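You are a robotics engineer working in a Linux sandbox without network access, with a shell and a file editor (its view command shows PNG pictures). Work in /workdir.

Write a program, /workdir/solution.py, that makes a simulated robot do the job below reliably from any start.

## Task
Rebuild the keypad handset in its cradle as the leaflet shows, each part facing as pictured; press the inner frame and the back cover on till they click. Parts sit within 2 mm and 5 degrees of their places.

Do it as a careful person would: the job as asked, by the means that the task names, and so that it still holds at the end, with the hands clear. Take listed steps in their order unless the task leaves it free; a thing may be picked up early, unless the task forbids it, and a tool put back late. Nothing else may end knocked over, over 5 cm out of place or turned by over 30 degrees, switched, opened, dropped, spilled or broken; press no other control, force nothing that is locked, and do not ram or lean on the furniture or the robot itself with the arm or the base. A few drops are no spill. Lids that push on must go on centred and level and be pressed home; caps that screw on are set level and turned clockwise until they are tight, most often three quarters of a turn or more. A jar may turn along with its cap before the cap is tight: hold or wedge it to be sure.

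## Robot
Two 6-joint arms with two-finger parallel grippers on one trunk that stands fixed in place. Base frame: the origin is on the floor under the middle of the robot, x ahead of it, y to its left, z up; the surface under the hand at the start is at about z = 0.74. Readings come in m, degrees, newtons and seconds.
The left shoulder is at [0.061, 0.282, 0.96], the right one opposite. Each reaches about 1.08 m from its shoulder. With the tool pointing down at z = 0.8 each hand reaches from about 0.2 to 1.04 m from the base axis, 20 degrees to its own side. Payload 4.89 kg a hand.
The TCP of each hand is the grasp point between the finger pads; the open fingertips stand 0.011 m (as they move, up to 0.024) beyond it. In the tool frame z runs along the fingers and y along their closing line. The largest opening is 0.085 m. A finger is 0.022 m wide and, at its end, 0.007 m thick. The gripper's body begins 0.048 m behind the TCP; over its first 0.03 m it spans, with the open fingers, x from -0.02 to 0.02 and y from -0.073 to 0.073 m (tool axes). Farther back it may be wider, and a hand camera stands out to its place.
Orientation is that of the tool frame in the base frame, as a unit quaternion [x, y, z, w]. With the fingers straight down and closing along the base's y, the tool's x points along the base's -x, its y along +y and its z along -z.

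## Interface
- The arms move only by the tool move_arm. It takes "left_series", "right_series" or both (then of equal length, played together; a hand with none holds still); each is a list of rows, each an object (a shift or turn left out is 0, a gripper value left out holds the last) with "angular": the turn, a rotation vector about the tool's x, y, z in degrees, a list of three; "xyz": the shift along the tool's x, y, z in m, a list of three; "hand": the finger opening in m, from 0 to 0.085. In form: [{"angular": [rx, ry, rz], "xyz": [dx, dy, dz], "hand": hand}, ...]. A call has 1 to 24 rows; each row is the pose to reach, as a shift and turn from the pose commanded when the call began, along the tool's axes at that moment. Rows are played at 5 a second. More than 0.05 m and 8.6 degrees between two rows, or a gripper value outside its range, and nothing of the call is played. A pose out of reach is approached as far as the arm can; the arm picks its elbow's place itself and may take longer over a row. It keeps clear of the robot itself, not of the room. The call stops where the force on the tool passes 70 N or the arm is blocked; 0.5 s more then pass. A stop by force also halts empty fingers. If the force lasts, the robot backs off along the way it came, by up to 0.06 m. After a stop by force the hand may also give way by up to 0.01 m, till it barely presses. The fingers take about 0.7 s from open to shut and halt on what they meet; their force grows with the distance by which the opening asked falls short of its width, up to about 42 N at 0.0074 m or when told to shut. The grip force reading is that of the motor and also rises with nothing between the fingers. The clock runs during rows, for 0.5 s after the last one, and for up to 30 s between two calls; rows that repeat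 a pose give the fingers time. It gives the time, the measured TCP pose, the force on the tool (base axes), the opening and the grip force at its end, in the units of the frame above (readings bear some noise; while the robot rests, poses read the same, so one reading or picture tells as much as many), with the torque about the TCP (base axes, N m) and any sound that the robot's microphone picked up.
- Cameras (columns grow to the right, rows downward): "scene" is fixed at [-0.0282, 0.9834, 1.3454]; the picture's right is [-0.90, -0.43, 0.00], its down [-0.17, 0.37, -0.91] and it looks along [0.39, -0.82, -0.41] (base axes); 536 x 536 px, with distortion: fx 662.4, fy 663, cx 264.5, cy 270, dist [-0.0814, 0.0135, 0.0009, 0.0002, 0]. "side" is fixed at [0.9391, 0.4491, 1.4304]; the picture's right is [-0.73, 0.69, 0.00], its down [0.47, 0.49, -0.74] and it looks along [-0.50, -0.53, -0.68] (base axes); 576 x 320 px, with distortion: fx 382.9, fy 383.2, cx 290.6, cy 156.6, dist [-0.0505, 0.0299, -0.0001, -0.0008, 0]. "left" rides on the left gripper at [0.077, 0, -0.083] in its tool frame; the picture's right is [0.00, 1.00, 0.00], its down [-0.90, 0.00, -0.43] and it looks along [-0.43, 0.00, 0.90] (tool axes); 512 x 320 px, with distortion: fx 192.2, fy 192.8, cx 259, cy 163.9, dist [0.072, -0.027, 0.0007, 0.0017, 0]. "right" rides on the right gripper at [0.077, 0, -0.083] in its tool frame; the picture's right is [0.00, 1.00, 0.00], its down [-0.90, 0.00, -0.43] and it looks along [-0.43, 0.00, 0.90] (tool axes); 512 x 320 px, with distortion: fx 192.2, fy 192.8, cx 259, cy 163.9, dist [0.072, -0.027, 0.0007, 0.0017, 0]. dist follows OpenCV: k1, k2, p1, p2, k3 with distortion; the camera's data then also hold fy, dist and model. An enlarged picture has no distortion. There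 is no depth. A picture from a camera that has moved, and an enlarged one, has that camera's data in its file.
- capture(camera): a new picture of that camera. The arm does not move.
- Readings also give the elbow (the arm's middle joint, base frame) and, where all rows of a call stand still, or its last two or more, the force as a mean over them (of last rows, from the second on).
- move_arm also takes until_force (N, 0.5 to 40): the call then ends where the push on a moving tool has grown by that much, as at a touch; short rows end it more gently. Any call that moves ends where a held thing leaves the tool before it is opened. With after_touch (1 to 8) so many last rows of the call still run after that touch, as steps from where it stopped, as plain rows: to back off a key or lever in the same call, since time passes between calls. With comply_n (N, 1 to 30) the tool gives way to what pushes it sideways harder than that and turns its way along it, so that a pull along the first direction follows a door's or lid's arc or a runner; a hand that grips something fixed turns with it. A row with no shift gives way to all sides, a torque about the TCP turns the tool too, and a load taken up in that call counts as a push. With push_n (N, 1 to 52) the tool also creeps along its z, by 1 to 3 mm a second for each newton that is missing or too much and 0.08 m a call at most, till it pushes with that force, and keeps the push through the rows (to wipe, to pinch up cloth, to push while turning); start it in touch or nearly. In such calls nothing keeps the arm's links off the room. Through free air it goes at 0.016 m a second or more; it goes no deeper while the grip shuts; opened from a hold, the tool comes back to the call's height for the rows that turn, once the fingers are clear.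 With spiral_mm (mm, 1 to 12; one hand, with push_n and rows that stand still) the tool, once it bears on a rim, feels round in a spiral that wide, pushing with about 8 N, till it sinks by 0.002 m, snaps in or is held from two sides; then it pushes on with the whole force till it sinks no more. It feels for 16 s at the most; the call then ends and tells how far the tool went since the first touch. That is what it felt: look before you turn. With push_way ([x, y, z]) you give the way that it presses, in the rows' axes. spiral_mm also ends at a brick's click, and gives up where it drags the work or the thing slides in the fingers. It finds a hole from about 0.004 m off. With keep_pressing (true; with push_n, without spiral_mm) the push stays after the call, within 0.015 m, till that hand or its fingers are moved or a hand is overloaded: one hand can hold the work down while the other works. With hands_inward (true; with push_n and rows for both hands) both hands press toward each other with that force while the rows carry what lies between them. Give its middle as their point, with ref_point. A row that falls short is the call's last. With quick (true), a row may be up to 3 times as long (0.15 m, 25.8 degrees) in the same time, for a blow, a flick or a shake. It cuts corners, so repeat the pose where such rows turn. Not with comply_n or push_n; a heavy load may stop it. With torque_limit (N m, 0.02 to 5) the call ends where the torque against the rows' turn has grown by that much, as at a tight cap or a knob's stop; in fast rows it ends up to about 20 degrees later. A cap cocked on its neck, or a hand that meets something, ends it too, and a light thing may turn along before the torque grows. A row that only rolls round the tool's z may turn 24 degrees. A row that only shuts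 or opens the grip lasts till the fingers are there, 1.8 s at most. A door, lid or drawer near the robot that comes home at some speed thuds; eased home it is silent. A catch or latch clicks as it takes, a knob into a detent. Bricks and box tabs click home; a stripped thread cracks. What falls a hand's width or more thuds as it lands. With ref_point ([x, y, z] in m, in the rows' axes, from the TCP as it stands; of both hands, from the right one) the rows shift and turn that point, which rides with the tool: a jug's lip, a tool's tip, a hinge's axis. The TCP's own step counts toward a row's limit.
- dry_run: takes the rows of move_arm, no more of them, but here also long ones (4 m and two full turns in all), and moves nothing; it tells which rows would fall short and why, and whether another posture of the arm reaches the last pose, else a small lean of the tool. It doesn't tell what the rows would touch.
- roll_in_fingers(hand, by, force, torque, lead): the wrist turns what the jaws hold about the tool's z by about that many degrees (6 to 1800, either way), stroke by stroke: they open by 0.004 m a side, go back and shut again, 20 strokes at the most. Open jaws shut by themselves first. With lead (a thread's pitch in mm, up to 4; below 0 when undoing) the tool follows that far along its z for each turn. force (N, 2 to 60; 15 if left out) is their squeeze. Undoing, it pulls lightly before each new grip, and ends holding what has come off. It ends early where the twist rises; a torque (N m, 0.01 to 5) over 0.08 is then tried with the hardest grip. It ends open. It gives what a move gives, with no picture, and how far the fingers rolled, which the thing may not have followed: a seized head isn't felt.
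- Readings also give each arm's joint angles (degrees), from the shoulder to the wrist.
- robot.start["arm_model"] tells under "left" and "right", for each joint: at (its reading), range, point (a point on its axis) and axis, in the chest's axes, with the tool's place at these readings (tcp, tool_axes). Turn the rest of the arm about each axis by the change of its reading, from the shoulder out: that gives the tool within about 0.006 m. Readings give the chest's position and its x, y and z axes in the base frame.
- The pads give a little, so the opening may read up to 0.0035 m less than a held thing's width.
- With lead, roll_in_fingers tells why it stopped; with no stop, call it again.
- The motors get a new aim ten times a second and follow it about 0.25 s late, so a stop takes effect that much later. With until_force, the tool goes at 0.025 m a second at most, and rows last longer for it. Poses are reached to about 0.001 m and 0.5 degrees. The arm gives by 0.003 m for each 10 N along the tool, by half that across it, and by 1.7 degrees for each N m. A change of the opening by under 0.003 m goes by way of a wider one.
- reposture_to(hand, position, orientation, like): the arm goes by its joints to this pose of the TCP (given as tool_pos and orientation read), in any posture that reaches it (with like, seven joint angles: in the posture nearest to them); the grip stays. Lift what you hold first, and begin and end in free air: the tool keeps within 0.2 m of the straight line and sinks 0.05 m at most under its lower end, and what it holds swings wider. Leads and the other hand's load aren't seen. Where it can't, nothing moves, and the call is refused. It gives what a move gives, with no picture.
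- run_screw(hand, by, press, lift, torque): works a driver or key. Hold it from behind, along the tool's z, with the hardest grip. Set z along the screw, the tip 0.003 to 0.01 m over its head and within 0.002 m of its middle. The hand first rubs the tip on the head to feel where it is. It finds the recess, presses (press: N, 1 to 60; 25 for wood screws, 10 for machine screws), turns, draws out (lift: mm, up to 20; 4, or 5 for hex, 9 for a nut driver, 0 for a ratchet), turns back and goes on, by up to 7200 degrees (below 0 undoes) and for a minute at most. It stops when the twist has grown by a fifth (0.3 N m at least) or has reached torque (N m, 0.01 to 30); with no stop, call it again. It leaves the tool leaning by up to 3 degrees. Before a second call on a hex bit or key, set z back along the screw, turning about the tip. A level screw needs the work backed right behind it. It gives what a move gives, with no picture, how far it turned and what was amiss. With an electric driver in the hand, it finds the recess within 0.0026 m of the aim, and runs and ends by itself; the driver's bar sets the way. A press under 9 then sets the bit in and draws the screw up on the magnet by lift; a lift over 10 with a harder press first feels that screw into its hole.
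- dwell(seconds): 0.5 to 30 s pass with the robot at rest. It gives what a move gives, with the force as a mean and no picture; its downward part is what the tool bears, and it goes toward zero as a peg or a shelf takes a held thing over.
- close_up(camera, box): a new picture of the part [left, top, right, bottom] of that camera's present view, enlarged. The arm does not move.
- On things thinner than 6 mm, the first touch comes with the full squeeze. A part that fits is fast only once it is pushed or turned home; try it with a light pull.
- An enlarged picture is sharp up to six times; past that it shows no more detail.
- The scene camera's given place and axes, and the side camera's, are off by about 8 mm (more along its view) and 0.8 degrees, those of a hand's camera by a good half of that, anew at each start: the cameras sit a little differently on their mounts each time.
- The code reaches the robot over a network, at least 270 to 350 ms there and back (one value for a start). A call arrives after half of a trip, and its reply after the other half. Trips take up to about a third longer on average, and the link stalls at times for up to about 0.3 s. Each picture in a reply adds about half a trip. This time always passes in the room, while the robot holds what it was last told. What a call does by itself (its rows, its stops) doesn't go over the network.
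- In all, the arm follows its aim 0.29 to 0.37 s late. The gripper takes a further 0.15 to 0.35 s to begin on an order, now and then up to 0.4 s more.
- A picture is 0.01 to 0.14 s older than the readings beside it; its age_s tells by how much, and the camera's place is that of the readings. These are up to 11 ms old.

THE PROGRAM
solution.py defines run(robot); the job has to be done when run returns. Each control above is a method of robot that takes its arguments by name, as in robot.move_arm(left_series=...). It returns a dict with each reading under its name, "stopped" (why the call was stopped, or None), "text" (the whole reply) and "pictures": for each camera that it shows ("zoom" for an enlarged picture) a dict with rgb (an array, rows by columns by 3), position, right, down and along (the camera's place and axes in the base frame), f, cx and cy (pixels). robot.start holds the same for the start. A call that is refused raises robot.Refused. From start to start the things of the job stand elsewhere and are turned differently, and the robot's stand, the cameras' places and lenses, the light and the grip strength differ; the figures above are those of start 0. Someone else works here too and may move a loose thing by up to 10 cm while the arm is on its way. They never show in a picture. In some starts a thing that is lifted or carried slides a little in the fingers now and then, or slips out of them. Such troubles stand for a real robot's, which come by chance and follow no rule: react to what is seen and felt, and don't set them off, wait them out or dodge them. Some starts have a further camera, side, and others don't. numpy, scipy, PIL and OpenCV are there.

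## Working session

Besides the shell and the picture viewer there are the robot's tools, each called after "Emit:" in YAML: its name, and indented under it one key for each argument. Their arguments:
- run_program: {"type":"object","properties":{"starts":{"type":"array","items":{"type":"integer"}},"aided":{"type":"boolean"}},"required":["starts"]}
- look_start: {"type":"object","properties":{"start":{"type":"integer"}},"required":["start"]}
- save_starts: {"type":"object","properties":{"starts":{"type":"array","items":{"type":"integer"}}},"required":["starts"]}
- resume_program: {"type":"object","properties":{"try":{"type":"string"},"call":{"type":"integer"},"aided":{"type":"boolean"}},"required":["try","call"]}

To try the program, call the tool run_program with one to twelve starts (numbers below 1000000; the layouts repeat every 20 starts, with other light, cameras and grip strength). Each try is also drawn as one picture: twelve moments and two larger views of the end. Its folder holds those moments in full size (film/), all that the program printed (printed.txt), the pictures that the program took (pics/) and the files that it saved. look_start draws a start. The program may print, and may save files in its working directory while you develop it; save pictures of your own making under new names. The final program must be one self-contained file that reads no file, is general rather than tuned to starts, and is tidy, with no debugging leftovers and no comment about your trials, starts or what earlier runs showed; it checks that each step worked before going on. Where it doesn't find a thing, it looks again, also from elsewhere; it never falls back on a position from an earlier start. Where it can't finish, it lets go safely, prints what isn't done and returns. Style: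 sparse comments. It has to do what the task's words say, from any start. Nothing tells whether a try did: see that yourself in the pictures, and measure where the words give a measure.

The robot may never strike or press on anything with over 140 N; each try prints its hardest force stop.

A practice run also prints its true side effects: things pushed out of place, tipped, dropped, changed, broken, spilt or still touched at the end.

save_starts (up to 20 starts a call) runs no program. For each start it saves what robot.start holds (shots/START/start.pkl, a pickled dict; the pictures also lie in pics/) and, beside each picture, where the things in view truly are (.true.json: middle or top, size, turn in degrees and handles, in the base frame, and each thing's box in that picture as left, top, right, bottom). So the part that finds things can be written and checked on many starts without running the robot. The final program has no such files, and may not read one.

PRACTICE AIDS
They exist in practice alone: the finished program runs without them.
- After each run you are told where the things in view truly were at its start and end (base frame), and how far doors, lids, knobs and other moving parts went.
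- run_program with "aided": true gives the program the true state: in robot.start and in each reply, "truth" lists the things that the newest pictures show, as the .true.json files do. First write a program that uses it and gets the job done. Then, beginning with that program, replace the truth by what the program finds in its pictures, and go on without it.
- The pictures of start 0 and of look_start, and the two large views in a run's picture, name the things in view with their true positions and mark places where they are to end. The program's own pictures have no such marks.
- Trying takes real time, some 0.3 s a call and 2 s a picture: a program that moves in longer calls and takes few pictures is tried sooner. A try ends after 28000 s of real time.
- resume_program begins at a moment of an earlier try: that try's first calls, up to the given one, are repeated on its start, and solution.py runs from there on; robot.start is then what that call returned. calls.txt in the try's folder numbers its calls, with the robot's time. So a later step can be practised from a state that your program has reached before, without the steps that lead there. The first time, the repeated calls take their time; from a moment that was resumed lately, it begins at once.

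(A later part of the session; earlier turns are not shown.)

```bash
cd /workdir && cat dev/arm.py
```

```text
# ---------------------------------------------------------------- the arms
# A hand's frame lies at its TCP, with z up and x ahead when the fingers point down and close along y.

FLIP = np.diag([-1.0, 1.0, -1.0])
CAMERA_MOUNT = Pose((-76.85, 0, 82.7), pose(ry=-25.47).R @ np.array([[0, 1, 0], [1, 0, 0], [0, 0, -1]]))


class Trouble(Exception):
    """The job cannot go on."""


class Miss(Trouble):
    """An attempt went wrong and may be made again."""


def reach(opening):
    """How far the fingertips stand beyond the TCP."""
    return np.sqrt(57.0 ** 2 - ((opening - 12.3) / 2) ** 2) - 32.9


def given_eye(picture):
    axes = np.array([picture['right'], picture['down'], picture['along']]).T
    return Pose(1000 * np.array(picture['position']), Rotation.from_matrix(axes).as_matrix())


class Arm:
    def __init__(self, robot, side):
        self.robot, self.side = robot, side
        self.sign = 1 if side == 'left' else -1
        self.lens = robot.start['pictures'][side]
        self.mount = CAMERA_MOUNT
        self.offsets = []
        self.snaps = 0
        self.base = 1000 * np.array(robot.start['arm_model'][side]['point'][0][:2])
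        self.read(robot.start)

    def read(self, reply):
        turn = Rotation.from_quat(reply[self.side + '_orientation']).as_matrix()
        self.at = Pose(1000 * np.array(reply[self.side + '_tool_pos']), turn @ FLIP)
        self.opening = 1000 * reply[self.side + '_opening']
        self.force = np.array(reply[self.side + '_wrist_force'])
        self.squeeze = reply[self.side + '_finger_force']
        self.stopped = reply['stopped']
        self.listen(reply)

    def listen(self, reply):
        self.snaps += any(line.startswith('heard') and ('snap' in line or 'click' in line)
                          for line in reply['text'].splitlines())
        return reply

    def play(self, steps, opening=None, **options):
        rows = [{'xyz': (FLIP @ s[:3] / 1000).tolist(), 'angular': (FLIP @ s[3:]).tolist()} for s in steps]
        if opening is not None:
            for row in rows:
                row['hand'] = float(np.clip(opening, 0, 85)) / 1000
        self.read(self.robot.move_arm(**{self.side + '_series': rows}, **options))
        if self.stopped and 'left the tool' in self.stopped:
            raise Miss('it slipped out of the fingers')

    def heading(self, p):
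        x, y = p[:2] - self.base
        return np.degrees(np.arctan2(y, x) + self.sign * np.arcsin(min(1.0, 127 / np.hypot(x, y))))

    def wrist(self, place):
        return wrap(place.yaw - self.heading(place.p))

    def go(self, goal, opening=None, step=35.0, rest=2, **options):
        """Straight to goal, turning the way that the wrist allows. False if the arm was stopped."""
        while True:
            spin = self.wrist(goal) - self.wrist(self.at) + self.heading(goal.p) - self.heading(self.at.p)
            legs = int(max(abs(spin) / 150, norm(goal.p - self.at.p) / step / 20)) + 1
            end = goal
            if legs > 1:
                end = Pose(self.at.p + (goal.p - self.at.p) / legs, pose(rz=spin / legs).R @ self.at.R)
            change = self.at.inv() * end
            change = np.r_[change.p, change.turn]
            count = min(24 - rest, int(max(norm(change[:3]) / step, norm(change[3:]) / 8)) + 1)
            self.play([change * min(i / count, 1) for i in range(1, count + rest + 1)], opening, **options)
            if self.stopped or legs == 1:
                return not self.stopped

    def travel(self, goal, floor, opening=None):
        """To goal, by a way that keeps the TCP above floor."""
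        if norm((goal.p - self.at.p)[:2]) > 6 or abs(wrap(goal.yaw - self.at.yaw)) > 10:
            if self.at.p[2] < floor - 2:
                self.go(Pose((*self.at.p[:2], floor), self.at.R), rest=0)
            if goal.p[2] < floor - 2:
                self.go(Pose((*goal.p[:2], floor), goal.R), opening, rest=0)
        if not self.go(goal, opening) or norm(goal.p - self.at.p) > 10:
            raise Miss(f'the {self.side} arm did not reach its pose')

    def settle(self, goal, lateral=0.4, vertical=0.6, tries=5):
        """Small compliant steps, until the reading is that near goal. False if the hand met something."""
        asked, rests = np.zeros(3), []
        for _ in range(tries):
            change = self.at.inv() * goal
            askew = np.abs(change.turn).max() > 0.42
            if norm(change.p[:2]) <= lateral and abs(change.p[2]) <= vertical and not askew:
                break
            rests.append(self.at.p - asked)
            shift = goal.p - np.mean(rests[-3:], 0) - asked
            asked = asked + shift
            move = np.r_[self.at.R.T @ shift, change.turn * askew]
            count = int(max(norm(shift) / 4, norm(change.turn) / 4)) + 1
            steps = [move * i / count for i in range(1, count + 1)]
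            # The arm moves in steps of about 1 mm, so a short move is made by way of a longer one.
            detour = [move + (0, 0, 2.5, 0, 0, 0)] * (norm(shift) < 1.5)
            self.play(detour + steps, comply_n=8, until_force=6)
            if self.stopped:
                return False
        return True

    def push(self, force, rows=10):
        self.play([np.zeros(6)] * rows, push_n=force)

    def touch(self, force=2.0, deepest=-np.inf):
        """Creeps down until the hand bears on something."""
        for _ in range(12):
            before = self.at.p[2]
            self.push(force, 5)
            if (self.force[2] > force / 2 and before - self.at.p[2] < 0.4) or self.at.p[2] < deepest:
                break

    def grip(self, opening):
        self.play([np.zeros(6)] * 2, opening)

    def look(self, points=None, margin=8):
        """A picture from this hand, enlarged on the given points."""
        if points is None:
            picture = self.listen(self.robot.capture(camera=self.side))['pictures'][self.side]
        else:
            uv = View(self.lens, self.at * self.mount).project(points)
            size = np.array(self.lens['rgb'].shape[1::-1])
            low, high = np.clip(uv.min(0) - margin, 0, size), np.clip(uv.max(0) + margin, 0, size)
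            half = size / 2 * np.clip(((high - low) / size).max(), 1 / 6, 0.95)
            middle = np.clip((low + high) / 2, half, size - half)
            area = [int(round(v)) for v in (*(middle - half), *(middle + half))]
            picture = self.listen(self.robot.close_up(camera=self.side, box=area))['pictures']['zoom']
        hand = given_eye(picture) * CAMERA_MOUNT.inv()
        self.offsets.append(self.at.p - hand.p)
        hand.p = hand.p + np.median(self.offsets, 0)
        if norm(hand.p - self.at.p) < 0.6:
            hand.p = (hand.p + self.at.p) / 2
        self.at = hand
        view = View(picture, hand * self.mount)
        view.hand = hand
        return view

    def look_at(self, part, place, margin=8):
        corners = box(0, 0, *part.size[:2])
        return self.look(place(np.c_[corners, np.full(8, part.face)]), margin)
```

```bash
cd /workdir && cat dev/job.py; cat dev/debug.py; cat dev/build.sh dev/buildx.sh dev/show.sh dev/ov.py
```

```text
# ---------------------------------------------------------------- the job

TABLE = 740.0
MAT_TOP, STAND_TOP = -13.9, -6.9  # from the front shell's underside


class Step:
    """Where a part goes on its carrier, and how it is held on the way.

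    Heights are from the part's underside: tip is that of the fingertips, rim that of the walls round
    its seat, and stop how far above the seat the hand bears on something.
    """

    def __init__(self, part, side, carrier, seat, tip, rim, across=False, along=0.0, stop=0.0, press=None):
        self.part, self.side, self.carrier, self.seat = part, side, carrier, seat
        self.tip, self.rim, self.along, self.stop, self.press = tip, rim, along, stop, press
        self.turn = 90 if across else 0
        self.width = part.size[0 if across else 1]


STEPS = [
    Step(EARPIECE, 'left', SHELL, pose(48.5, 0, 2), tip=-0.5, rim=1.6, across=True, stop=2.6),
    Step(DISPLAY, 'left', SHELL, pose(19.6, 0, 2), tip=-0.4, rim=1.6),
    Step(KEYPAD, 'left', SHELL, pose(-25.9, 0, 2), tip=-0.4, rim=1.6),
    Step(BOARD, 'left', SHELL, pose(0, 0, 5.3), tip=-2.2, rim=4.2),
    Step(MOTOR, 'left', BOARD, pose(33.25, 0, 1.2), tip=0.1, rim=1.5, stop=1.4),
    Step(CAMERA, 'left', BOARD, pose(47.7, 0, 1.2), tip=1.0, rim=1.5, along=2.8, stop=1.0),
    Step(FRAME, 'right', BOARD, pose(0, 0, 1.2), tip=-1.0, rim=7.0, stop=1.0, press=(-4.35, 0, 1)),
    Step(SIM, 'right', FRAME, pose(-4.35, 0, 1), tip=-2.3, rim=1.0, stop=3.6),
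    Step(SPEAKER, 'right', FRAME, pose(-43, 0, 1), tip=0.5, rim=1.5, along=2.5, stop=5.2),
    Step(BATTERY, 'right', FRAME, pose(-4.3, 0, 2), tip=1.5, rim=4.5),
    Step(COVER, 'right', FRAME, pose(0, 0, -4.7), tip=5.0, rim=12.5, stop=1.0, press=(0, 0, 14)),
]
PINCHED = (30, 30, 0.001, 0.001, 0.001, 0.3)
LEANS = ((0, 0), (0, 12), (0, -12), (12, 0), (-12, 0))


def level(place):
    return pose(*place.p, rz=place.yaw)


class Load:
    """A part in the fingers, and its pose in the hand's frame."""

    def __init__(self, arm, step, held):
        self.arm, self.step, self.part = arm, step, step.part.mark
        self.freedom = (1, 30, 10, 10, 0.5, 0.3) if step.turn else (30, 1, 10, 0.5, 10, 0.3)
        view = self.view(held)
        place, self.score = fit(self.part, view.hand * held, [view], PINCHED)
        note('load', (held.inv() * view.hand.inv() * place), self.score, arm.opening)
        if self.score < 0.35:
            raise Miss('it is not in the fingers as planned')
        self.held = view.hand.inv() * place
        self.bias = fit(self.part, place, [view], self.freedom)[0].inv() * place

    def view(self, held):
        if abs(self.arm.opening - self.step.width) > 1.6:
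            raise Miss('the fingers do not hold it')
        return self.arm.look_at(self.part, self.arm.at * held, 12)

    def check(self):
        """Looks whether the part has slid, and follows it if so."""
        view = self.view(self.held)
        guess = view.hand * self.held
        place, score = fit(self.part, guess, [view], PINCHED)
        note('in hand', guess.inv() * place, score, self.arm.opening)
        if norm(place.p - guess.p) > 0.4 or score < 0.75 * self.score:
            leans = [(a, 0) if self.step.turn else (0, a) for a in (0, -5, 5, -12, 12)]
            fits = [fit(self.part, place, [view], self.freedom),
                    search(self.part, guess, view, 10, self.freedom, leans, [0])]
            place, score = max(fits, key=lambda f: f[1])[:2]
            place = place * self.bias
            note('SLID', guess.inv() * place, score)
            if score < 0.35:
                raise Miss('it has turned in the fingers')
        self.held = view.hand.inv() * place
        return place


class Job:
    def __init__(self, robot):
        self.robot = robot
        self.arms = {side: Arm(robot, side) for side in ('left', 'right')}
        self.arm = None
        self.middle = np.array([520.0, 0.0])
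        self.cruise = TABLE + 100
        self.places = {}
        self.done = []

    # ------------------------------------------------------------ getting ready

    def mat_middle(self):
        x, y = np.meshgrid(np.arange(200, 900, 10.0), np.arange(-600, 600, 10.0), indexing='ij')
        grid = np.stack([x, y, np.full_like(x, TABLE + 8)], -1)
        votes = np.zeros(x.shape)
        for picture in self.robot.start['pictures'].values():
            colours, inside = View(picture, given_eye(picture)).sample(grid)
            tone = tones(colours)
            votes += inside & (tone[..., 1] < -0.2) & (tone[..., 2] < -0.05)
        green = cv2.morphologyEx((votes > 0).astype(np.uint8), cv2.MORPH_CLOSE, np.ones((9, 9)))
        green = cv2.morphologyEx(green, cv2.MORPH_OPEN, np.ones((7, 7)))
        count, labels, stats, _ = cv2.connectedComponentsWithStats(green)
        return grid[labels == 1 + stats[1:, 4].argmax()].mean(0)[:2] if count > 1 else self.middle

    def park(self, arm):
        arm.travel(pose(470, self.middle[1] + arm.sign * 380, TABLE + 280), TABLE + 150)

    def use(self, side):
        """Makes this the working arm, with the other out of its way."""
        if self.arm is not self.arms[side]:
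            self.park(self.arms['left' if side == 'right' else 'right'])
            self.arm = self.arms[side]
        return self.arm

    def survey(self, x, y, half):
        self.arm.travel(pose(x + 10, y, TABLE + 220), self.cruise, opening=85)
        corners = box(x, y, 2 * half[0], 2 * half[1])
        return self.arm.look(np.c_[corners, np.full(8, TABLE + 15)], 0)

    def find_shell(self):
        for shift in ((0, 0), (0, 150), (0, -150), (-120, 0), (80, 0)):
            x, y = self.middle + shift
            view = self.survey(x, y, (110, 150))
            alike, shell = match(SHELL, view, pose(x, y, TABLE + 24), (100, 140))[0]
            note('shell', alike, shell)
            if alike > 0.45:
                self.middle = shell.p[:2]
                return shell
        raise Trouble('the front shell was not found')

    def calibrate(self, guess):
        """Finds the camera's true mount from views of the front shell and a touch of its floor."""
        arm, views = self.arm, []
        for x, y, z, yaw in ((55, 0, 75, 0), (-10, 0, 50, 0), (30, 45, 60, 0),
                             (0, -60, 55, -90), (0, 5, 45, -90), (0, 30, 55, 80)):
            arm.travel(guess * pose(x, y * arm.sign, z, rz=yaw * arm.sign), guess.p[2] + 45, opening=85)
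            views.append(arm.look(guess(np.c_[box(-3, 0, 88, 36), np.full(8, 2)]), 10))
            if len(views) == 1:
                seen = search(SHELL, guess, views[0], 25, FLAT)[0]
                guess = pose(*seen.p[:2], guess.p[2], rz=seen.yaw)
        edges = []
        for view in views:
            place = match(SHELL, view, guess.moved(z=2), (25, 25), np.arange(-3, 4, 1.5), scale=2)[0][1]
            for freedom, span in ((FLAT, 3.0), (FLAT, 2.0), (FREE, 2.0)):
                place, score = fit(SHELL, place, [view], freedom, span)
            note('calib view', score)
            if score > 0.6:
                edges.append((view, find_edges(SHELL, place, view, 0.5)))
        if len(edges) < 4:
            raise Miss('the front shell was not seen well enough')

        def errors(x, floor=None):
            mount, shell = CAMERA_MOUNT * pose(*x[:6]), guess * pose(*x[6:9], rz=x[9])
            off = np.concatenate([misfit(v, e, shell, v.hand * mount) for v, e in edges])
            height = mount.p[2] - CAMERA_MOUNT.p[2] if floor is None else shell.p[2] + SHELL.face - floor
            return np.r_[off, x[:6] / 50, 100 * height]

        x = least_squares(errors, np.zeros(10)).x
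        spot = guess * pose(*x[6:9], rz=x[9]) * pose(19.5, 0, SHELL.face + reach(0))
        arm.travel(spot.moved(z=25), guess.p[2] + 45, opening=0)
        if arm.go(spot.moved(z=-25), step=2.2, rest=0, until_force=2, comply_n=8):
            raise Miss('the front shell was not felt where it was seen')
        arm.touch(3)
        floor = arm.at.p[2] - reach(0)
        arm.go(arm.at.moved(z=25), rest=0)
        x = least_squares(errors, x, args=(floor,)).x
        note('calib', x, guess * pose(*x[6:9], rz=x[9]), np.std(errors(x, floor)), floor, np.median(arm.offsets, 0))
        if np.std(errors(x, floor)) > 0.4:
            raise Miss('the views of the front shell do not agree')
        arm.mount = CAMERA_MOUNT * pose(*x[:6])
        return guess * pose(*x[6:9], rz=x[9])

    def prepare(self):
        self.middle = self.mat_middle()
        self.use('right')
        shells = [self.find_shell()]
        for side in ('right', 'left'):
            self.use(side)
            shells.append(self.again(3, lambda: self.calibrate(shells[-1])))
        self.shell = pose(*(shells[1].p + shells[2].p) / 2, rz=shells[1].yaw + wrap(shells[2].yaw - shells[1].yaw) / 2)
        self.places[SHELL] = self.shell
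        self.cruise = self.shell.p[2] + 52

    def again(self, times, action):
        for attempt in range(1, times + 1):
            try:
                return action()
            except Miss as miss:
                note('MISS', miss)
                if attempt == times:
                    raise
                self.let_go()

    def let_go(self):
        """Sets down what the hand may hold, and lifts it clear."""
        arm = self.arm
        if arm.squeeze > 5 and arm.opening > 4:
            arm.go(Pose((*arm.at.p[:2], TABLE), arm.at.R), step=4, rest=0, until_force=2)
            arm.grip(arm.opening + 4)
        if arm.at.p[2] < self.cruise:
            arm.go(Pose((*arm.at.p[:2], self.cruise), arm.at.R), step=15)

    # ------------------------------------------------------------ one part

    def seat(self, step):
        return self.places[step.carrier] * step.seat

    def inspect(self, part, guess):
        """A close picture from nearly above."""
        height = max(guess.p[2] + 45 + 0.35 * part.radius, self.cruise)
        self.arm.travel(pose(guess.p[0] + 45, guess.p[1], height), self.cruise, opening=70)
        return self.arm.look_at(part, guess, 14)

    def locate(self, step):
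        part, sign = step.part, self.arms[step.side].sign
        rest = self.shell.p[2] + (MAT_TOP if part is COVER else STAND_TOP)
        for x, y in ((0, 210), (0, 20), (0, 400), (-160, 200), (0, -210), (-160, -200), (0, -400)):
            self.use('left' if y * sign > 0 else 'right')
            x, y = self.middle + (x, y * sign)
            view = self.survey(x, y, (140, 210))
            found = match(part, view, pose(x, y, rest + part.face), (120, 170), count=3)
            note('----', part.name, [(round(a, 2), b.p, round(b.yaw)) for a, b in found])
            for alike, guess in found:
                if alike < 0.3:
                    break
                close = self.inspect(part, guess)
                both = [search(part, guess * pose(rz=turn), close, 12, FLAT if part.radius > 25 else LEVEL)
                        for turn in (0, 180)[:1 + (part.period == 360)]]
                place, score, alike = max(both, key=lambda f: f[1] + f[2] / 2)
                note('inspect', both)
                if score < 0.75 and alike > 0:
                    place, score, alike = search(part, place, close, 8, FREE, LEANS)
                    note('inspect lean', place, score, alike)
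                if score > 0.55 and alike > 0.2:
                    return place, close
        raise Trouble('it was not found')

    def hold(self, step, place):
        """The hand's pose on the part, turned so that the wrist stays in range at both ends of the way."""
        holds = [pose(step.along, 0, step.tip + reach(step.width), rz=step.turn + turn) for turn in (0, 180)]
        return min(holds, key=lambda h: max(abs(self.arm.wrist(p * h)) for p in (place, self.seat(step))))

    def pick(self, step, place, first):
        arm, part = self.arm, step.part
        if part.period < 360:
            place = place * pose(rz=wrap(place.yaw, part.period or 0.01) - place.yaw)
        hold = self.hold(step, place)
        arm.travel((place * hold).moved(z=part.size[2] + 8), self.cruise, opening=step.width + 8)
        view = arm.look_at(part, place)
        place, score = fit(part, place, [first, view], FREE)
        note('before', place, score)
        if score < 0.5:
            raise Miss('it is no longer where it was seen')
        for top in self.shell.p[2] + np.array([STAND_TOP, MAT_TOP]):
            if abs(place.p[2] - top - 0.3) < 1.5 and place.tilt < np.clip(50 / part.radius, 1.5, 5):
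                place = level(Pose((*place.p[:2], top), place.R))
                place = level(Pose((*fit(part, place, [first, view], FLAT)[0].p[:2], top), place.R))
        goal = place * hold
        if not arm.settle(goal, 0.7, 0.45):
            note('met something', arm.at.p - goal.p, arm.force)
            if norm(arm.at.p - goal.p) > 1.5:
                raise Miss('the fingers met something')
        arm.grip(step.width - 3)
        held = arm.at.inv() * place
        note('gripped', arm.opening, arm.squeeze, held * hold)
        return Load(arm, step, Pose(held.p * (1, 0, 1), hold.inv().R))

    def put(self, step, load):
        arm, seat = self.arm, self.seat(step)
        clear = max(step.rim, step.stop)
        arm.go(Pose((*arm.at.p[:2], self.cruise), arm.at.R), step=10, rest=0)
        for _ in range(3):
            arm.travel((seat * load.held.inv()).moved(z=clear + 8), self.cruise)
            load.check()
            goal = seat * load.held.inv()
            ok = arm.settle(goal.moved(z=clear + 1.5), 0.4, 0.8)
            note('hover', ok, arm.at.p - goal.p)
            arm.touch(2.5)
            off = seat.inv() * load.check()
            note('down', off, arm.force, arm.snaps)
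            if np.abs(off.p[:2]).max() < 1.1 and off.p[2] < step.stop + 1.2:
                break
        arm.grip(step.width + 3)
        arm.settle(arm.at.moved(z=12), tries=1)

    def press(self, step, snaps):
        arm = self.arm
        spot = self.seat(step) * pose(*step.press) * pose(z=reach(0))
        arm.travel(spot.moved(z=12), self.cruise, opening=0)
        arm.settle(spot.moved(z=4), 0.7, 1)
        arm.touch(3)
        for force in (8, 15, 25, 40):
            arm.push(force, 8)
            note('press', force, arm.force, arm.at.p - spot.p, arm.snaps - snaps)
            if arm.snaps > snaps:
                break
        arm.push(2, 5)
        arm.go(arm.at.moved(z=15), step=5)
        if arm.snaps == snaps:
            raise Trouble('it did not click')

    def measure(self, step):
        """Where the part lies, from its seat; None if it is not there."""
        part, seat = step.part.mark, self.seat(step)
        views = [self.arm.look_at(part, seat), self.inspect(part, seat)]
        place, score = fit(part, seat, views, FREE)
        note('RESULT', part.name, seat.inv() * place, score)
        if score < 0.7:
            guess = search(part, seat, views[1], 8, LEVEL)[0]
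            place, score = max((place, score), fit(part, guess, views, FREE), key=lambda f: f[1])
            note('RESULT again', part.name, seat.inv() * place, score)
        return seat.inv() * place if score > 0.5 else None

    def install(self, step):
        load = self.pick(step, *self.locate(step))
        snaps = self.arm.snaps
        self.put(step, load)
        off = self.measure(step)
        if off is None or np.abs(off.p[:2]).max() > 1.4 or off.tilt > 4 or abs(off.yaw) > 4:
            raise Miss('it did not sit in its place')
        if step.press:
            self.press(step, snaps)
            view = self.inspect(step.part, self.seat(step))
            place, score = fit(step.part, self.seat(step), [view], FREE)
            off = self.seat(step).inv() * place
            note('PRESSED', off, score)
        self.places[step.part] = self.seat(step) * pose(*off.p[:2], rz=off.yaw)

    def run(self):
        try:
            self.prepare()
            for step in STEPS:
                self.again(4, lambda: self.install(step))
                self.done.append(step)
        except (Trouble, self.robot.Refused) as trouble:
            names = [step.part.name for step in STEPS if step not in self.done]
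            print(f'Stopped at the {names[0]}: {trouble}. Not fitted: {", ".join(names)}.')
            note('STOPPED', trouble)
            self.let_go()
        self.park(self.arm)


def run(robot):
    Job(robot).run()


import pickle as _pickle, traceback as _tb
np.set_printoptions(precision=2, suppress=True, linewidth=250)
_LOG = open('log.txt', 'w')
_N = [0, 0.0]
_VIEWS = []
_TRUE = {}

def _fmt(a):
    if isinstance(a, (float, np.floating)): return f'{a:.2f}'
    if isinstance(a, Pose): return f'<{a.p} {a.turn}>'
    if isinstance(a, (list, tuple)): return '(' + ' '.join(_fmt(b) for b in a) + ')'
    return str(a)

def note(*a):
    print(f'[{_N[0]} v{len(_VIEWS) - 1} {_N[1]:.0f}s]', *[_fmt(b) for b in a], file=_LOG, flush=True)

class _Spy:
    def __init__(self, robot):
        self._r, self.start, self.Refused = robot, robot.start, robot.Refused
        self._f = open('trace.txt', 'w')
    def __getattr__(self, name):
        def call(**kw):
            rep = getattr(self._r, name)(**kw)
            _N[0] += 1
            _N[1] = rep.get('time') or _N[1]
            if name == 'move_arm':
                side = 'left' if 'left_series' in kw else 'right'
                rows = kw[side + '_series']
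                extra = [l for l in rep['text'].splitlines() if not l.startswith(('time', 'left_', 'right_', 'chest', 'left joints', 'right joints'))]
                print(_N[0], _N[1], side, len(rows), np.array(rows[-1]['xyz']) * 1000, np.array(rows[-1]['angular']), rows[-1].get('hand'), {k: v for k, v in kw.items() if 'series' not in k}, '->', np.array(rep[side + '_tool_pos']) * 1000, rep[side + '_wrist_force'], rep[side + '_opening'], rep[side + '_finger_force'], extra, file=self._f, flush=True)
                if extra and not (len(extra) == 1 and 'changed by as much' in extra[0]): note('   >>', extra)
            else:
                extra = [l for l in rep['text'].splitlines() if l.startswith(('heard', 'stopped'))]
                if extra: note('   >>', extra)
                print(_N[0], name, kw, extra, file=self._f, flush=True)
                tr = rep.get('truth')
                if tr:
                    if isinstance(tr, dict): tr = tr.get('things', sum([v for v in tr.values() if isinstance(v, list)], []))
                    for t in tr:
                        key = (tuple(t.get('centre', t.get('top', ()))), t.get('yaw'), t.get('tilt'))
                        if _TRUE.get(t['name']) != key:
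                            print('      TRUE', t['name'], np.array(key[0]) * 1000, key[1:], file=self._f, flush=True)
                            _TRUE[t['name']] = key
            return rep
        return call

_look = Arm.look
def _look2(self, *a, **k):
    v = _look(self, *a, **k)
    cv2.imwrite(f'v{len(_VIEWS):03d}.png', v.rgb[::-1, ::-1, ::-1].astype(np.uint8))
    _VIEWS.append(dict(f=v.f, centre=v.centre, dist=v.dist, eye=(v.eye.p, v.eye.R), hand=(v.hand.p, v.hand.R), side=self.side, opening=self.opening, offset=self.offsets[-1]))
    _pickle.dump(_VIEWS, open('views.pkl', 'wb'))
    return v
Arm.look = _look2

_run = run
def run(robot):
    try:
        _run(_Spy(robot))
    except Exception:
        note(_tb.format_exc())
        raise
cd /workdir; cat dev/vision.py dev/arm.py dev/job.py dev/debug.py > solution.py; python3 -m py_compile solution.py
cd /workdir; cat dev/vision.py dev/arm.py dev/job.py dev/$1 dev/debug.py > solution.py; python3 -m py_compile solution.py
echo "=========== $1 calls $2-$3"; awk -v a=$2 -v b=$3 '{ if ($1 ~ /^[0-9]+$/) n=$1; if (n>=a && n<=b) print }' /workdir/runs/$1/trace.txt | sed -e "s/; the commanded pose is now the measured one//; s/'comply_n': 8, 'until_force': 6/C/; s/'camera': //" | cut -c1-230; awk -v a=$2 -v b=$3 '{ n=substr($1,2)+0; if (n>=a && n<=b) print }' /workdir/runs/$1/log.txt | cut -c1-200
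import sys, pickle, numpy as np, cv2
exec(open('/workdir/dev/vision.py').read())
np.set_printoptions(precision=2, suppress=True, linewidth=200)
def load(run, i):
    d = pickle.load(open(f'{run}/views.pkl', 'rb'))[i]
    rgb = cv2.imread(f'{run}/v{i:03d}.png')[::-1, ::-1, ::-1]
    v = View(dict(rgb=rgb, f=d['f'][0], fy=d['f'][1], cx=d['centre'][0], cy=d['centre'][1], dist=d['dist']), Pose(*d['eye']))
    v.hand = Pose(*d['hand'])
    return v
def overlay(part, place, v, k=3, span=0.6):
    img = cv2.resize(v.rgb.astype(np.uint8), None, fx=k, fy=k, interpolation=cv2.INTER_CUBIC)
    e = find_edges(part, place, v, span)
    pts = v.project(place(part.edges_from(place.inv()(v.eye.p))[0]))
    ok = np.zeros(len(pts), bool); ok[e[4]] = np.abs(misfit(v, e, place)) < 0.25
    for p, good, hit in zip(pts, ok, e[4]):
        cv2.circle(img, tuple(int(round((c + 0.5) * k - 0.5)) for c in p), 1, (0, 255, 0) if good else (255, 255, 0) if hit else (255, 0, 0), -1)
    return img[::-1, ::-1, ::-1]
def sheet(imgs, cols, out='/tmp/m.png'):
    while len(imgs) % cols: imgs.append(np.zeros_like(imgs[0]))
    cv2.imwrite(out, np.vstack([np.hstack(imgs[i:i + cols]) for i in range(0, len(imgs), cols)]))
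```

```bash
cd /workdir && cat dev/e3.py; ls runs | tail -40; ls runs/017_start8; grep -hE ">>|MISS|SLID|STOPPED|Traceback|met something|again|lean" runs/018_*/log.txt | cut -c1-220 | head -80
```

```text
def run(robot):
    job = Job(robot)
    job.prepare()
    for name, tip in (('display', -4.5), ('keypad', -4.5), ('main board', -5), ('earpiece', -4.5), ('vibration motor', -4), ('inner frame', -4.5), ('SIM card', -5), ('battery', -3), ('loudspeaker', -4)):
        step = [s for s in STEPS if s.part.name == name][0]
        step.tip = tip
        try:
            place, first = job.locate(step)
            load = job.pick(step, place, first)
            arm = job.arm
            home = arm.at
            ref = load.held
            arm.go(Pose((*arm.at.p[:2], job.cruise), arm.at.R), step=10, rest=0)
            for k in range(4):
                if k:
                    arm.go(Pose((home.p[0] - 100 * (k % 2), home.p[1], job.cruise), home.R))
                load.check()
                note('    CARRY', name, k, ref.inv() * load.held, arm.opening, arm.squeeze)
            goal = place * load.held.inv()
            arm.travel(goal.moved(z=8), job.cruise)
            load.check()
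            note('    CARRY', name, 'end', ref.inv() * load.held, arm.opening, arm.squeeze)
            goal = place * load.held.inv()
            arm.settle(goal.moved(z=0.6), 1, 0.6, 2)
            arm.grip(step.width + 8)
            arm.go(arm.at.moved(z=30))
        except Trouble as e:
            note('MISS', name, e)
            job.let_go()
003_start1
004_start1
005_start0
006_start0
007_start0
008_start0
009_start1
010_start1
011_start1
012_start1
013_start1
014_start1
015_start1
016_start2
016_start3
016_start4
017_start10
017_start11
017_start12
017_start14
017_start2
017_start3
017_start4
017_start5
017_start6
017_start7
017_start8
017_start9
018_start0
018_start11
018_start12
018_start13
018_start15
018_start16
018_start17
018_start18
018_start3
018_start4
018_start8
018_start9
calls.txt
film
film.png
log.txt
pics
printed.txt
solution.py
trace.txt
v000.png
v001.png
v002.png
v003.png
v004.png
v005.png
v006.png
v007.png
v008.png
v009.png
v010.png
v011.png
v012.png
v013.png
v014.png
v015.png
v016.png
v017.png
v018.png
v019.png
v020.png
v021.png
v022.png
v023.png
v024.png
v025.png
v026.png
v027.png
v028.png
v029.png
v030.png
v031.png
v032.png
v033.png
v034.png
v035.png
v036.png
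v037.png
v038.png
v039.png
v040.png
v041.png
views.pkl
[131 v44 208s] SLID <[ 0.01 -0.06  1.55] [-13.82   0.01   0.04]> 0.51
[133 v45 210s] SLID <[ 0.   -0.35 -0.65] [-0.94  0.    0.09]> 0.56
[135 v46 213s] SLID <[ 0.01 -0.08 -0.15] [-0.23  0.01  0.11]> 0.51
[137 v47 216s] SLID <[-0.01  0.07  0.14] [0.09 0.   0.06]> 0.60
[148 v50 233s] Traceback (most recent call last):
[131 v44 217s] SLID <[ 0.02 -0.47 -0.58] [-0.46  0.01 -0.03]> 0.68
[135 v46 223s] SLID <[ 0.01 -0.09 -0.15] [-0.08  0.01  0.06]> 0.64
[149 v50 244s] Traceback (most recent call last):
[88 v30 146s] SLID <[ 0.01  0.03 -1.85] [0.24 0.2  0.11]> 1.00
[147 v50 230s] Traceback (most recent call last):
[147 v50 235s] inspect lean <[339.39 214.68 750.46] [ 0.42 -0.69 -0.  ]> 1.00 0.91
[147 v50 235s] Traceback (most recent call last):
[62 v21 111s] SLID <[-0.01 -0.01 -1.9 ] [-0.02  0.44 -0.02]> 0.91
[110 v38 176s] SLID <[-0.2  -0.01 -2.22] [-0.22  0.12  0.04]> 1.00
[112 v38 181s]    >> (stopped in row 3 (left hand): the held thing left the tool; the commanded pose is now the measured one)
[112 v38 181s] MISS main board it slipped out of the fingers
[143 v49 226s] Traceback (most recent call last):
[148 v50 246s] Traceback (most recent call last):
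[132 v44 215s] SLID <[ 0.   -0.43 -0.51] [-0.46  0.01 -0.03]> 0.70
[149 v50 240s] Traceback (most recent call last):
[131 v44 208s] SLID <[0.01 0.97 2.98] [-13.46   0.03  -0.03]> 0.48
[133 v45 210s] SLID <[-0.01 -0.63 -1.24] [-1.41  0.02  0.01]> 0.48
[135 v46 213s] SLID <[-0.   -0.14 -0.29] [-0.42  0.03  0.02]> 0.45
[137 v47 216s] SLID <[ 0.   -0.06 -0.13] [-0.2   0.02  0.02]> 0.49
[140 v48 220s] SLID <[-0.01  0.55 -1.66] [15.27  0.    0.03]> 0.99
[148 v50 234s] Traceback (most recent call last):
[147 v50 241s] Traceback (most recent call last):
[135 v44 224s] SLID <[ 0.04 -0.24 -0.36] [-0.03 -0.   -0.02]> 0.74
[152 v50 249s] Traceback (most recent call last):
[98 v33 160s] MISS main board it is no longer where it was seen
[111 v38 181s] SLID <[-0.02  0.06  0.08] [ 0.03  0.01 -0.03]> 0.61
[115 v40 186s] SLID <[-0.   -0.15 -0.19] [-0.03  0.01 -0.03]> 0.57
[128 v44 205s] Traceback (most recent call last):
[132 v46 209s] SLID <[-0.    0.02  0.04] [-0.3   0.01 -0.05]> 0.69
[145 v50 228s] Traceback (most recent call last):
```

```bash
cd /workdir && cat runs/017_start2/log.txt | cut -c1-260; cat runs/017_start2/printed.txt
```

```text
[3 v0 6s] shell 0.86 <[409.61 -51.26 762.  ] [0. 0. 0.]>
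[16 v6 30s] calib view 1.00
[16 v6 30s] calib view 1.00
[16 v6 30s] calib view 1.00
[16 v6 30s] calib view 1.00
[16 v6 30s] calib view 1.00
[16 v6 30s] calib view 1.00
[21 v6 44s] calib [ 1.73  1.17  7.05 -0.15  0.13 -0.1   4.52  2.02 -0.17  0.13] <[412.9  -49.79 761.83] [0.   0.   0.01]> 0.07 763.83 [-0.4   0.71 -0.21]
[36 v12 74s] calib view 1.00
[36 v12 74s] calib view 1.00
[36 v12 74s] calib view 1.00
[36 v12 74s] calib view 1.00
[36 v12 74s] calib view 1.00
[36 v12 74s] calib view 1.00
[40 v12 87s] calib [-0.27  4.14  0.59  0.47 -0.31  0.5   2.71 -0.65 -0.   -0.55] <[412.78 -49.81 761.83] [ 0.    0.   -0.15]> 0.08 763.83 [-0.74 -1.21 -0.05]
[43 v13 91s] ---- earpiece ((0.71 [487.21 114.34 754.93] 0) (0.43 [361.61 194.74 754.93] 150) (0.32 [442.41  59.14 754.93] 0))
[45 v14 96s] inspect ((<[488.1  115.44 754.93] [-0.   -0.   -0.04]> 1.00 0.94))
[48 v15 102s] before <[487.98 115.46 755.81] [ 1.05 -0.02 -0.08]> 1.00
[50 v15 106s] gripped 8.10 13.30 <[-0.12  0.18 -0.11] [0.16 0.32 0.08]>
[51 v16 106s] load <[-0.01 -0.62 -0.  ] [0.   0.   0.03]> 0.94 8.10
[55 v17 112s] in hand <[ 0. -0. -0.] [0. 0. 0.]> 0.94 8.10
[57 v17 116s] hover True [ 0.05 -0.01  4.  ]
[60 v18 120s] in hand <[-0.    0.01 -0.  ] [ 0.    0.   -0.01]> 1.00 8.10
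[60 v18 120s] down <[ 0.25 -0.18  2.17] [-0.23 -0.05 -0.07]> [-0.3 -0.4  3.5] 0
[66 v20 129s] RESULT earpiece <[-0.02  0.58  0.92] [0.99 0.78 0.06]> 1.00
[68 v21 133s] ---- display ((0.92 [461.73  45.04 754.93] 0) (0.32 [430.93  43.86 754.93] -177) (0.23 [363.42  41.49 754.93] 113))
[70 v22 137s] inspect ((<[463.15  45.29 754.97] [ 0.    0.   -0.18]> 1.00 0.95) (<[475.29  45.26 755.03] [ -0.     0.   179.82]> 0.34 0.12))
[73 v23 142s] before <[463.15  45.26 754.81] [-0.09  0.24 -0.19]> 1.00
[75 v23 146s] gripped 36.20 12.40 <[-0.24 -0.34 -0.11] [0.   0.   0.38]>
[76 v24 146s] load <[ 0.24 -0.01  0.  ] [-0.    0.   -0.29]> 0.89 36.20
[80 v25 152s] in hand <[-0.02  0.01  0.  ] [ 0.    0.   -0.04]> 0.90 36.20
[81 v25 154s] hover True [ 0.34 -0.18  3.2 ]
[84 v26 158s] in hand <[ 0.03  0.   -0.  ] [0. 0. 0.]> 0.89 36.20
[84 v26 158s] down <[0.09 0.26 0.43] [-0.    0.1   0.19]> [-0.7  1.2  2.6] 0
[90 v28 166s] RESULT display <[-0.07  0.15  0.89] [-0.02  0.95  0.2 ]> 0.97
[92 v29 170s] ---- keypad ((0.86 [362.41  44.29 754.93] 0) (0.23 [408.43 192.96 754.93] 177) (0.10 [303.41 269.66 754.93] -148))
[94 v30 174s] inspect ((<[363.37  45.29 754.27] [-0.    0.   -0.18]> 1.00 0.90) (<[356.    45.38 759.16] [  0.     0.   169.13]> 0.10 0.34))
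[97 v31 178s] before <[363.01  45.19 755.73] [-0.23  1.17 -0.22]> 0.99
[99 v31 182s] gripped 38.30 9.20 <[ 0.07 -0.09 -0.23] [ 0.   -0.11 -0.33]>
[100 v32 182s] load <[ 0.06  0.01 -0.  ] [-0.    0.   -0.22]> 1.00 38.30
[104 v33 188s] in hand <[-0.01 -0.01 -0.  ] [-0.    0.   -0.02]> 1.00 38.30
[105 v33 190s] hover True [ 0.02 -0.33  3.2 ]
[108 v34 194s] in hand <[ 0.    0.01 -0.  ] [-0.  0. -0.]> 1.00 38.30
[108 v34 194s] down <[ 0.2  -0.58  0.34] [-0.2  -0.25 -0.02]> [-0.1  0.7  2.4] 0
[114 v36 202s] RESULT keypad <[-0.15  0.02  0.18] [-0.14  0.69 -0.14]> 1.00
[116 v37 206s] ---- main board ((0.86 [412.95 195.41 754.93] 0) (0.25 [349.61 -21.26 754.93] -144) (0.24 [471.28 -14.59 754.93] 148))
[118 v38 210s] inspect ((<[412.74 195.14 754.93] [-0.   -0.   -0.21]> 0.99 0.82) (<[406.33 195.12 755.3 ] [ -0.     0.   179.63]> 0.18 0.52))
[121 v39 214s] before <[412.75 195.09 754.87] [-0.1  -0.04 -0.2 ]> 0.99
[125 v39 221s] gripped 44.00 9.20 <[-0.26 -0.11 -0.21] [-0.34  0.23  0.03]>
[126 v40 221s] load <[ 0.28 -0.08 -0.  ] [-0.   0.  -0.1]> 0.98 44.00
[130 v41 227s] in hand <[ 0.01  0.05 -0.  ] [-0.  0.  0.]> 0.97 44.00
[132 v41 231s] hover True [0.11 0.17 5.5 ]
[136 v42 238s] in hand <[ 0.02 -0.02  0.  ] [ 0.    0.   -0.03]> 0.95 44.00
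[136 v42 238s] down <[-0.12 -0.17 -0.43] [-0.08 -0.07 -0.25]> [-0.3  0.2  3.2] 0
[142 v44 246s] RESULT main board <[ 0.15 -0.15 -0.28] [-0.03 -0.23 -0.23]> 0.96
[144 v45 249s] ---- vibration motor ((0.85 [337.61 115.14 754.93] 0) (0.14 [316.01 266.34 754.93] 0) (0.14 [397.61 265.94 754.93] 0))
[146 v46 252s] inspect ((<[338.25 115.17 754.93] [-0.  0. -0.]> 1.00 0.96))
[149 v47 257s] before <[338.22 115.13 754.8 ] [-0.18  1.27 -0.  ]> 1.00
[151 v47 261s] gripped 11.90 11.70 <[ 0.13 -0.16 -0.07] [-0.23  0.23  0.23]>
[152 v48 261s] load <[ 0.02  0.02 -0.  ] [ 0.  0. -0.]> 1.00 11.90
[156 v49 268s] in hand <[-0.02  0.   -0.  ] [ 0.  0. -0.]> 1.00 11.90
[161 v49 276s] hover True [-0.4   0.94  3.1 ]
[164 v50 280s] in hand <[ 0.  0. -0.] [ 0.  0. -0.]> 1.00 11.90
[164 v50 280s] down <[-0.44  0.69  0.96] [-0.02 -0.13  0.13]> [-0.2 -0.1  2.9] 0
[170 v52 288s] RESULT vibration motor <[-0.19  0.4  -0.21] [-0.16  1.48 -0.  ]> 1.00
[172 v53 292s] ---- camera ((0.58 [412.41 114.74 754.93] 15) (-0.00 [353.61  -8.46 754.93] 45) (-0.01 [367.21  -8.86 754.93] 45))
[174 v54 295s] inspect ((<[413.21 115.07 754.93] [-0.    0.   -0.19]> 0.95 0.83))
[177 v55 300s] before <[413.12 115.11 755.21] [ 0.06  0.47 -0.21]> 0.96
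[179 v55 304s] gripped 9.90 25.60 <[ 0.05 -0.31  0.12] [ 0.   0.  -0.1]>
[180 v56 304s] load <[0.2  0.02 0.  ] [-0. -0.  0.]> 1.00 9.90
[184 v57 310s] in hand <[0.05 0.01 0.  ] [-0. -0.  0.]> 1.00 9.90
[186 v57 314s] hover True [-0.09 -0.36  3.  ]
[189 v58 318s] in hand <[-0.  0.  0.] [-0. -0.  0.]> 1.00 9.90
[189 v58 318s] down <[ 0.31 -0.63  0.5 ] [-0.24  0.11 -0.2 ]> [-1.1  0.2  2.2] 0
[195 v60 326s] RESULT lens <[-0.48  0.88  0.42] [-0.05  0.41 -0.  ]> 0.61
[195 v60 326s] RESULT again lens <[-0.48  0.88  0.42] [-0.05  0.41 -0.  ]> 0.61
[199 v61 335s] ---- inner frame ((0.70 [ 412.95 -142.92  754.93] 0) (0.45 [ 381.28 -144.59  754.93] -176) (0.36 [ 447.95 -142.92  754.93] 0))
[201 v62 339s] inspect ((<[ 413.1  -144.75  755.29] [ 0.   -0.   -0.01]> 0.92 0.71) (<[ 396.56 -144.96  751.59] [  -0.      0.   -179.54]> 0.27 0.32))
[204 v63 344s] before <[ 413.08 -144.84  755.3 ] [ 0.34 -0.21 -0.03]> 0.86
[207 v63 350s] gripped 45.50 10.90 <[-0.03  0.34  0.09] [0.11 0.34 0.31]>
[208 v64 350s] load <[ 0.36 -0.14  0.  ] [-0.   -0.    0.05]> 0.77 45.50
[212 v65 355s] in hand <[-0.01  0.    0.  ] [ 0.   -0.    0.05]> 0.72 45.50
[217 v65 363s] hover True [-0.49 -0.4   8.2 ]
[221 v66 370s] in hand <[0.03 0.   0.  ] [-0.   -0.   -0.05]> 0.70 45.50
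[221 v66 370s] down <[-0.26 -0.38  0.61] [ 0.07 -0.02  0.06]> [ 0.7 -0.5  2.1] 0
[227 v68 377s] RESULT inner frame <[-0.53 -0.25  1.23] [ 0.09 -0.3  -0.03]> 0.65
[227 v68 377s] RESULT again inner frame <[-0.53 -0.25  1.23] [ 0.09 -0.3  -0.03]> 0.65
[231 v68 386s]    >> (heard: snap)
[233 v68 390s] press 8 [-0.1 -0.8  7.8] [ 0.76  0.62 -0.  ] 1
[238 v69 397s] PRESSED <[-0.38 -0.18  0.7 ] [ 0.42 -0.16  0.08]> 0.93
[240 v70 401s] ---- SIM card ((0.72 [ 427.83 -219.35  754.93] -3) (0.27 [ 357.38 -209.63  754.93] -3) (0.24 [ 325.79 -209.02  754.93] 69))
[242 v71 405s] inspect ((<[ 428.29 -219.68  754.93] [ 0.   -0.    0.02]> 1.00 0.83) (<[ 423.98 -219.69  754.93] [  -0.     -0.   -179.95]> 0.46 0.40))
[245 v72 410s] before <[ 428.32 -219.77  754.69] [ 0.   -1.75 -0.05]> 1.00
[247 v72 414s] gripped 14.80 12.70 <[ 0.25  0.14 -0.08] [ 0.   -0.11 -0.05]>
[248 v73 414s] load <[ 0.11  0.16 -0.  ] [ 0.   -0.   -0.13]> 0.56 14.80
[252 v74 420s] in hand <[ 0.   -0.15 -0.  ] [ 0.   -0.   -0.06]> 0.57 14.80
[253 v74 422s] hover True [-0.26 -0.28  5.  ]
[256 v75 426s] in hand <[-0.   -0.17  0.  ] [ 0.   -0.   -0.08]> 0.58 14.80
[256 v75 426s] down <[-0.08 -0.38  3.82] [ 0.1   0.01 -0.03]> [-0.6  0.4  2.1] 1
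[262 v77 434s] RESULT SIM card <[ 0.22 -0.14  0.15] [ 0.49 -1.07  0.26]> 0.99
[264 v78 437s] ---- loudspeaker ((0.59 [ 493.02 -219.55  754.93] 0) (0.21 [ 309.93 -366.03  754.93] 90) (0.18 [ 377.06 -366.54  754.93] 90))
[266 v79 441s] inspect ((<[ 493.28 -219.71  754.93] [-0.   -0.   -0.12]> 1.00 0.92))
[269 v80 445s] before <[ 493.21 -219.73  755.36] [ 0.31 -0.22  0.03]> 1.00
[271 v80 449s] gripped 20.20 10.30 <[0.39 0.36 0.1 ] [-0.11 -0.11  0.38]>
[272 v81 449s] load <[ 0.2  -0.09  0.  ] [ 0. -0. -0.]> 1.00 20.20
[276 v82 456s] in hand <[0.02 0.02 0.  ] [-0. -0. -0.]> 1.00 20.20
[281 v82 464s] hover True [-0.25  0.59  6.7 ]
[283 v83 466s] in hand <[-0. -0.  0.] [-0. -0. -0.]> 1.00 20.20
[283 v83 466s] down <[0.07 0.61 6.62] [ 0.   -0.51 -0.14]> [-0.1  0.7  3.2] 1
[285 v84 468s] in hand <[ 0. -0.  0.] [-0. -0. -0.]> 1.00 20.20
[290 v84 476s] hover True [ 0.05 -0.51  6.7 ]
[292 v85 478s] in hand <[-0.  0.  0.] [-0. -0. -0.]> 1.00 20.20
[292 v85 478s] down <[ 0.1  -0.47  6.55] [ 0.16 -0.09 -0.15]> [-0.4  0.   3.4] 1
[294 v86 480s] in hand <[0. 0. 0.] [-0. -0. -0.]> 1.00 20.20
[297 v86 485s] hover True [-0.05 -0.31  6.8 ]
[299 v87 487s] in hand <[-0. -0.  0.] [-0. -0. -0.]> 1.00 20.20
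[299 v87 487s] down <[-0.09 -0.39  6.51] [-0.22 -0.11 -0.16]> [0.8 0.7 3.2] 1
[305 v89 495s] RESULT loudspeaker <[0.46 0.99 1.26] [0.15 0.2  0.16]> 1.00
[307 v90 499s] ---- battery ((0.59 [ 344.02 -219.28  754.93] 0) (-0.12 [ 320.41 -217.97  754.93] 165) (-0.26 [ 366.32 -227.15  754.93] -30))
[309 v91 502s] inspect ((<[ 343.33 -219.9   755.56] [-0.    0.   -0.05]> 0.98 0.85) (<[ 338.72 -219.84  755.86] [  -0.     -0.   -179.96]> 0.57 0.77))
[312 v92 507s] before <[ 343.33 -219.87  755.44] [-0.18  0.03 -0.19]> 0.98
[315 v92 513s] gripped 34.10 9.70 <[-0.17  0.03 -0.21] [0.11 0.   0.15]>
[316 v93 513s] load <[ 0.48 -0.23  0.  ] [ 0.   -0.    0.03]> 0.74 34.10
[320 v94 520s] in hand <[0.   0.02 0.  ] [ 0.   -0.   -0.01]> 0.75 34.10
[321 v94 522s] hover True [-0.2  -0.11  5.5 ]
[325 v95 528s] in hand <[-0.01 -0.02  0.  ] [ 0.   -0.   -0.01]> 0.75 34.10
[325 v95 528s] down <[0.28 0.09 0.17] [ 0.09 -0.17 -0.06]> [-0.7 -0.2  3. ] 1
[331 v97 536s] RESULT battery <[-0.24  0.31  1.32] [ 0.19  0.3  -0.2 ]> 0.97
[333 v98 540s] ---- back cover ((0.57 [ 344.61 -332.92  747.93] 88) (-0.12 [ 347.95 -297.92  747.93] 84) (-0.21 [ 342.95 -367.92  747.93] -96))
[335 v99 544s] inspect ((<[ 345.05 -333.67  747.82] [-0.    0.   86.28]> 0.96 0.59) (<[ 345.06 -333.68  747.81] [ -0.     0.   -93.76]> 0.51 0.44))
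[338 v100 550s] before <[ 345.19 -333.65  747.74] [-0.1   0.22 86.37]> 0.82
[340 v100 554s] gripped 49.80 12.50 <[ 0.24 -0.17 -0.37] [ 0.08 -0.08  0.02]>
[341 v101 554s] load <[ 0.2  -0.07 -0.  ] [ 0.    0.   -0.06]> 0.66 49.80
[345 v102 562s] in hand <[-0.18  0.15 -0.  ] [ 0.    0.   -0.01]> 0.50 49.80
[350 v102 570s] hover True [ 0.18 -0.11 13.7 ]
[355 v103 578s] in hand <[-0.06 -0.03 -0.  ] [ 0.   -0.    0.01]> 0.48 49.80
[355 v103 578s] SLID <[ 0.93 -0.22 -0.55] [-0.02  0.09 -0.08]> 0.62
[355 v103 578s] down <[ 1.25 -0.17  0.65] [ 0.17 -0.04 -0.33]> [ 0.6 -0.7  3.1] 1
[357 v104 580s] in hand <[ 0.14  0.03 -0.  ] [0.   0.   0.07]> 0.64 49.80
[360 v104 586s] hover True [-0.21  0.1  14.05]
[370 v105 604s] in hand <[1.66 0.01 0.  ] [ 0.   -0.   -0.21]> 0.50 49.80
[370 v105 604s] SLID <[-1.12  0.04  0.38] [ 0.07 -1.8   0.08]> 0.58
[370 v105 604s] down <[-0.56  0.45  2.13] [-0.16 -1.98  0.32]> [2.3 0.3 1.8] 1
[376 v107 612s] RESULT back cover <[ 0.03 -0.17  0.97] [-0.12  0.15  0.08]> 0.51
[376 v107 612s] RESULT again back cover <[ 0.03 -0.17  0.97] [-0.09  0.16  0.08]> 0.51
[380 v107 619s]    >> (heard: snap)
[382 v107 624s] press 8 [-0.6 -0.5  6.8] [0.59 0.72 0.1 ] 1
[386 v108 630s] PRESSED <[-0.56  0.22 -0.02] [0.79 0.08 0.11]> 0.68
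```

```bash
cd /workdir && cat dev/mont.py; r=runs/017_start2; python3 dev/mont.py /tmp/m.png 3 1 0 $r/v001.png $r/v044.png $r/v069.png $r/v083.png $r/v089.png $r/v097.png $r/v099.png $r/v101.png $r/v103.png $r/v106.png $r/v107.png $r/v108.png
```

```text
import sys
from PIL import Image, ImageDraw
def mont(files, out, cols=3, scale=1.0, rot=False, label=True):
    ims=[Image.open(f).convert('RGB') for f in files]
    if rot: ims=[i.rotate(180) for i in ims]
    w=int(max(i.width for i in ims)*scale); h=int(max(i.height for i in ims)*scale)
    W=Image.new('RGB',(cols*w,((len(ims)+cols-1)//cols)*h))
    for k,i in enumerate(ims):
        i=i.resize((int(i.width*scale),int(i.height*scale)),Image.BICUBIC)
        if label: ImageDraw.Draw(i).text((2,2),files[k].split('/')[-1][:-4],fill=(255,255,0))
        W.paste(i,((k%cols)*w,(k//cols)*h))
    W.save(out)
if __name__=='__main__':
    mont(sys.argv[5:],sys.argv[1],int(sys.argv[2]),float(sys.argv[3]),bool(int(sys.argv[4])))
```

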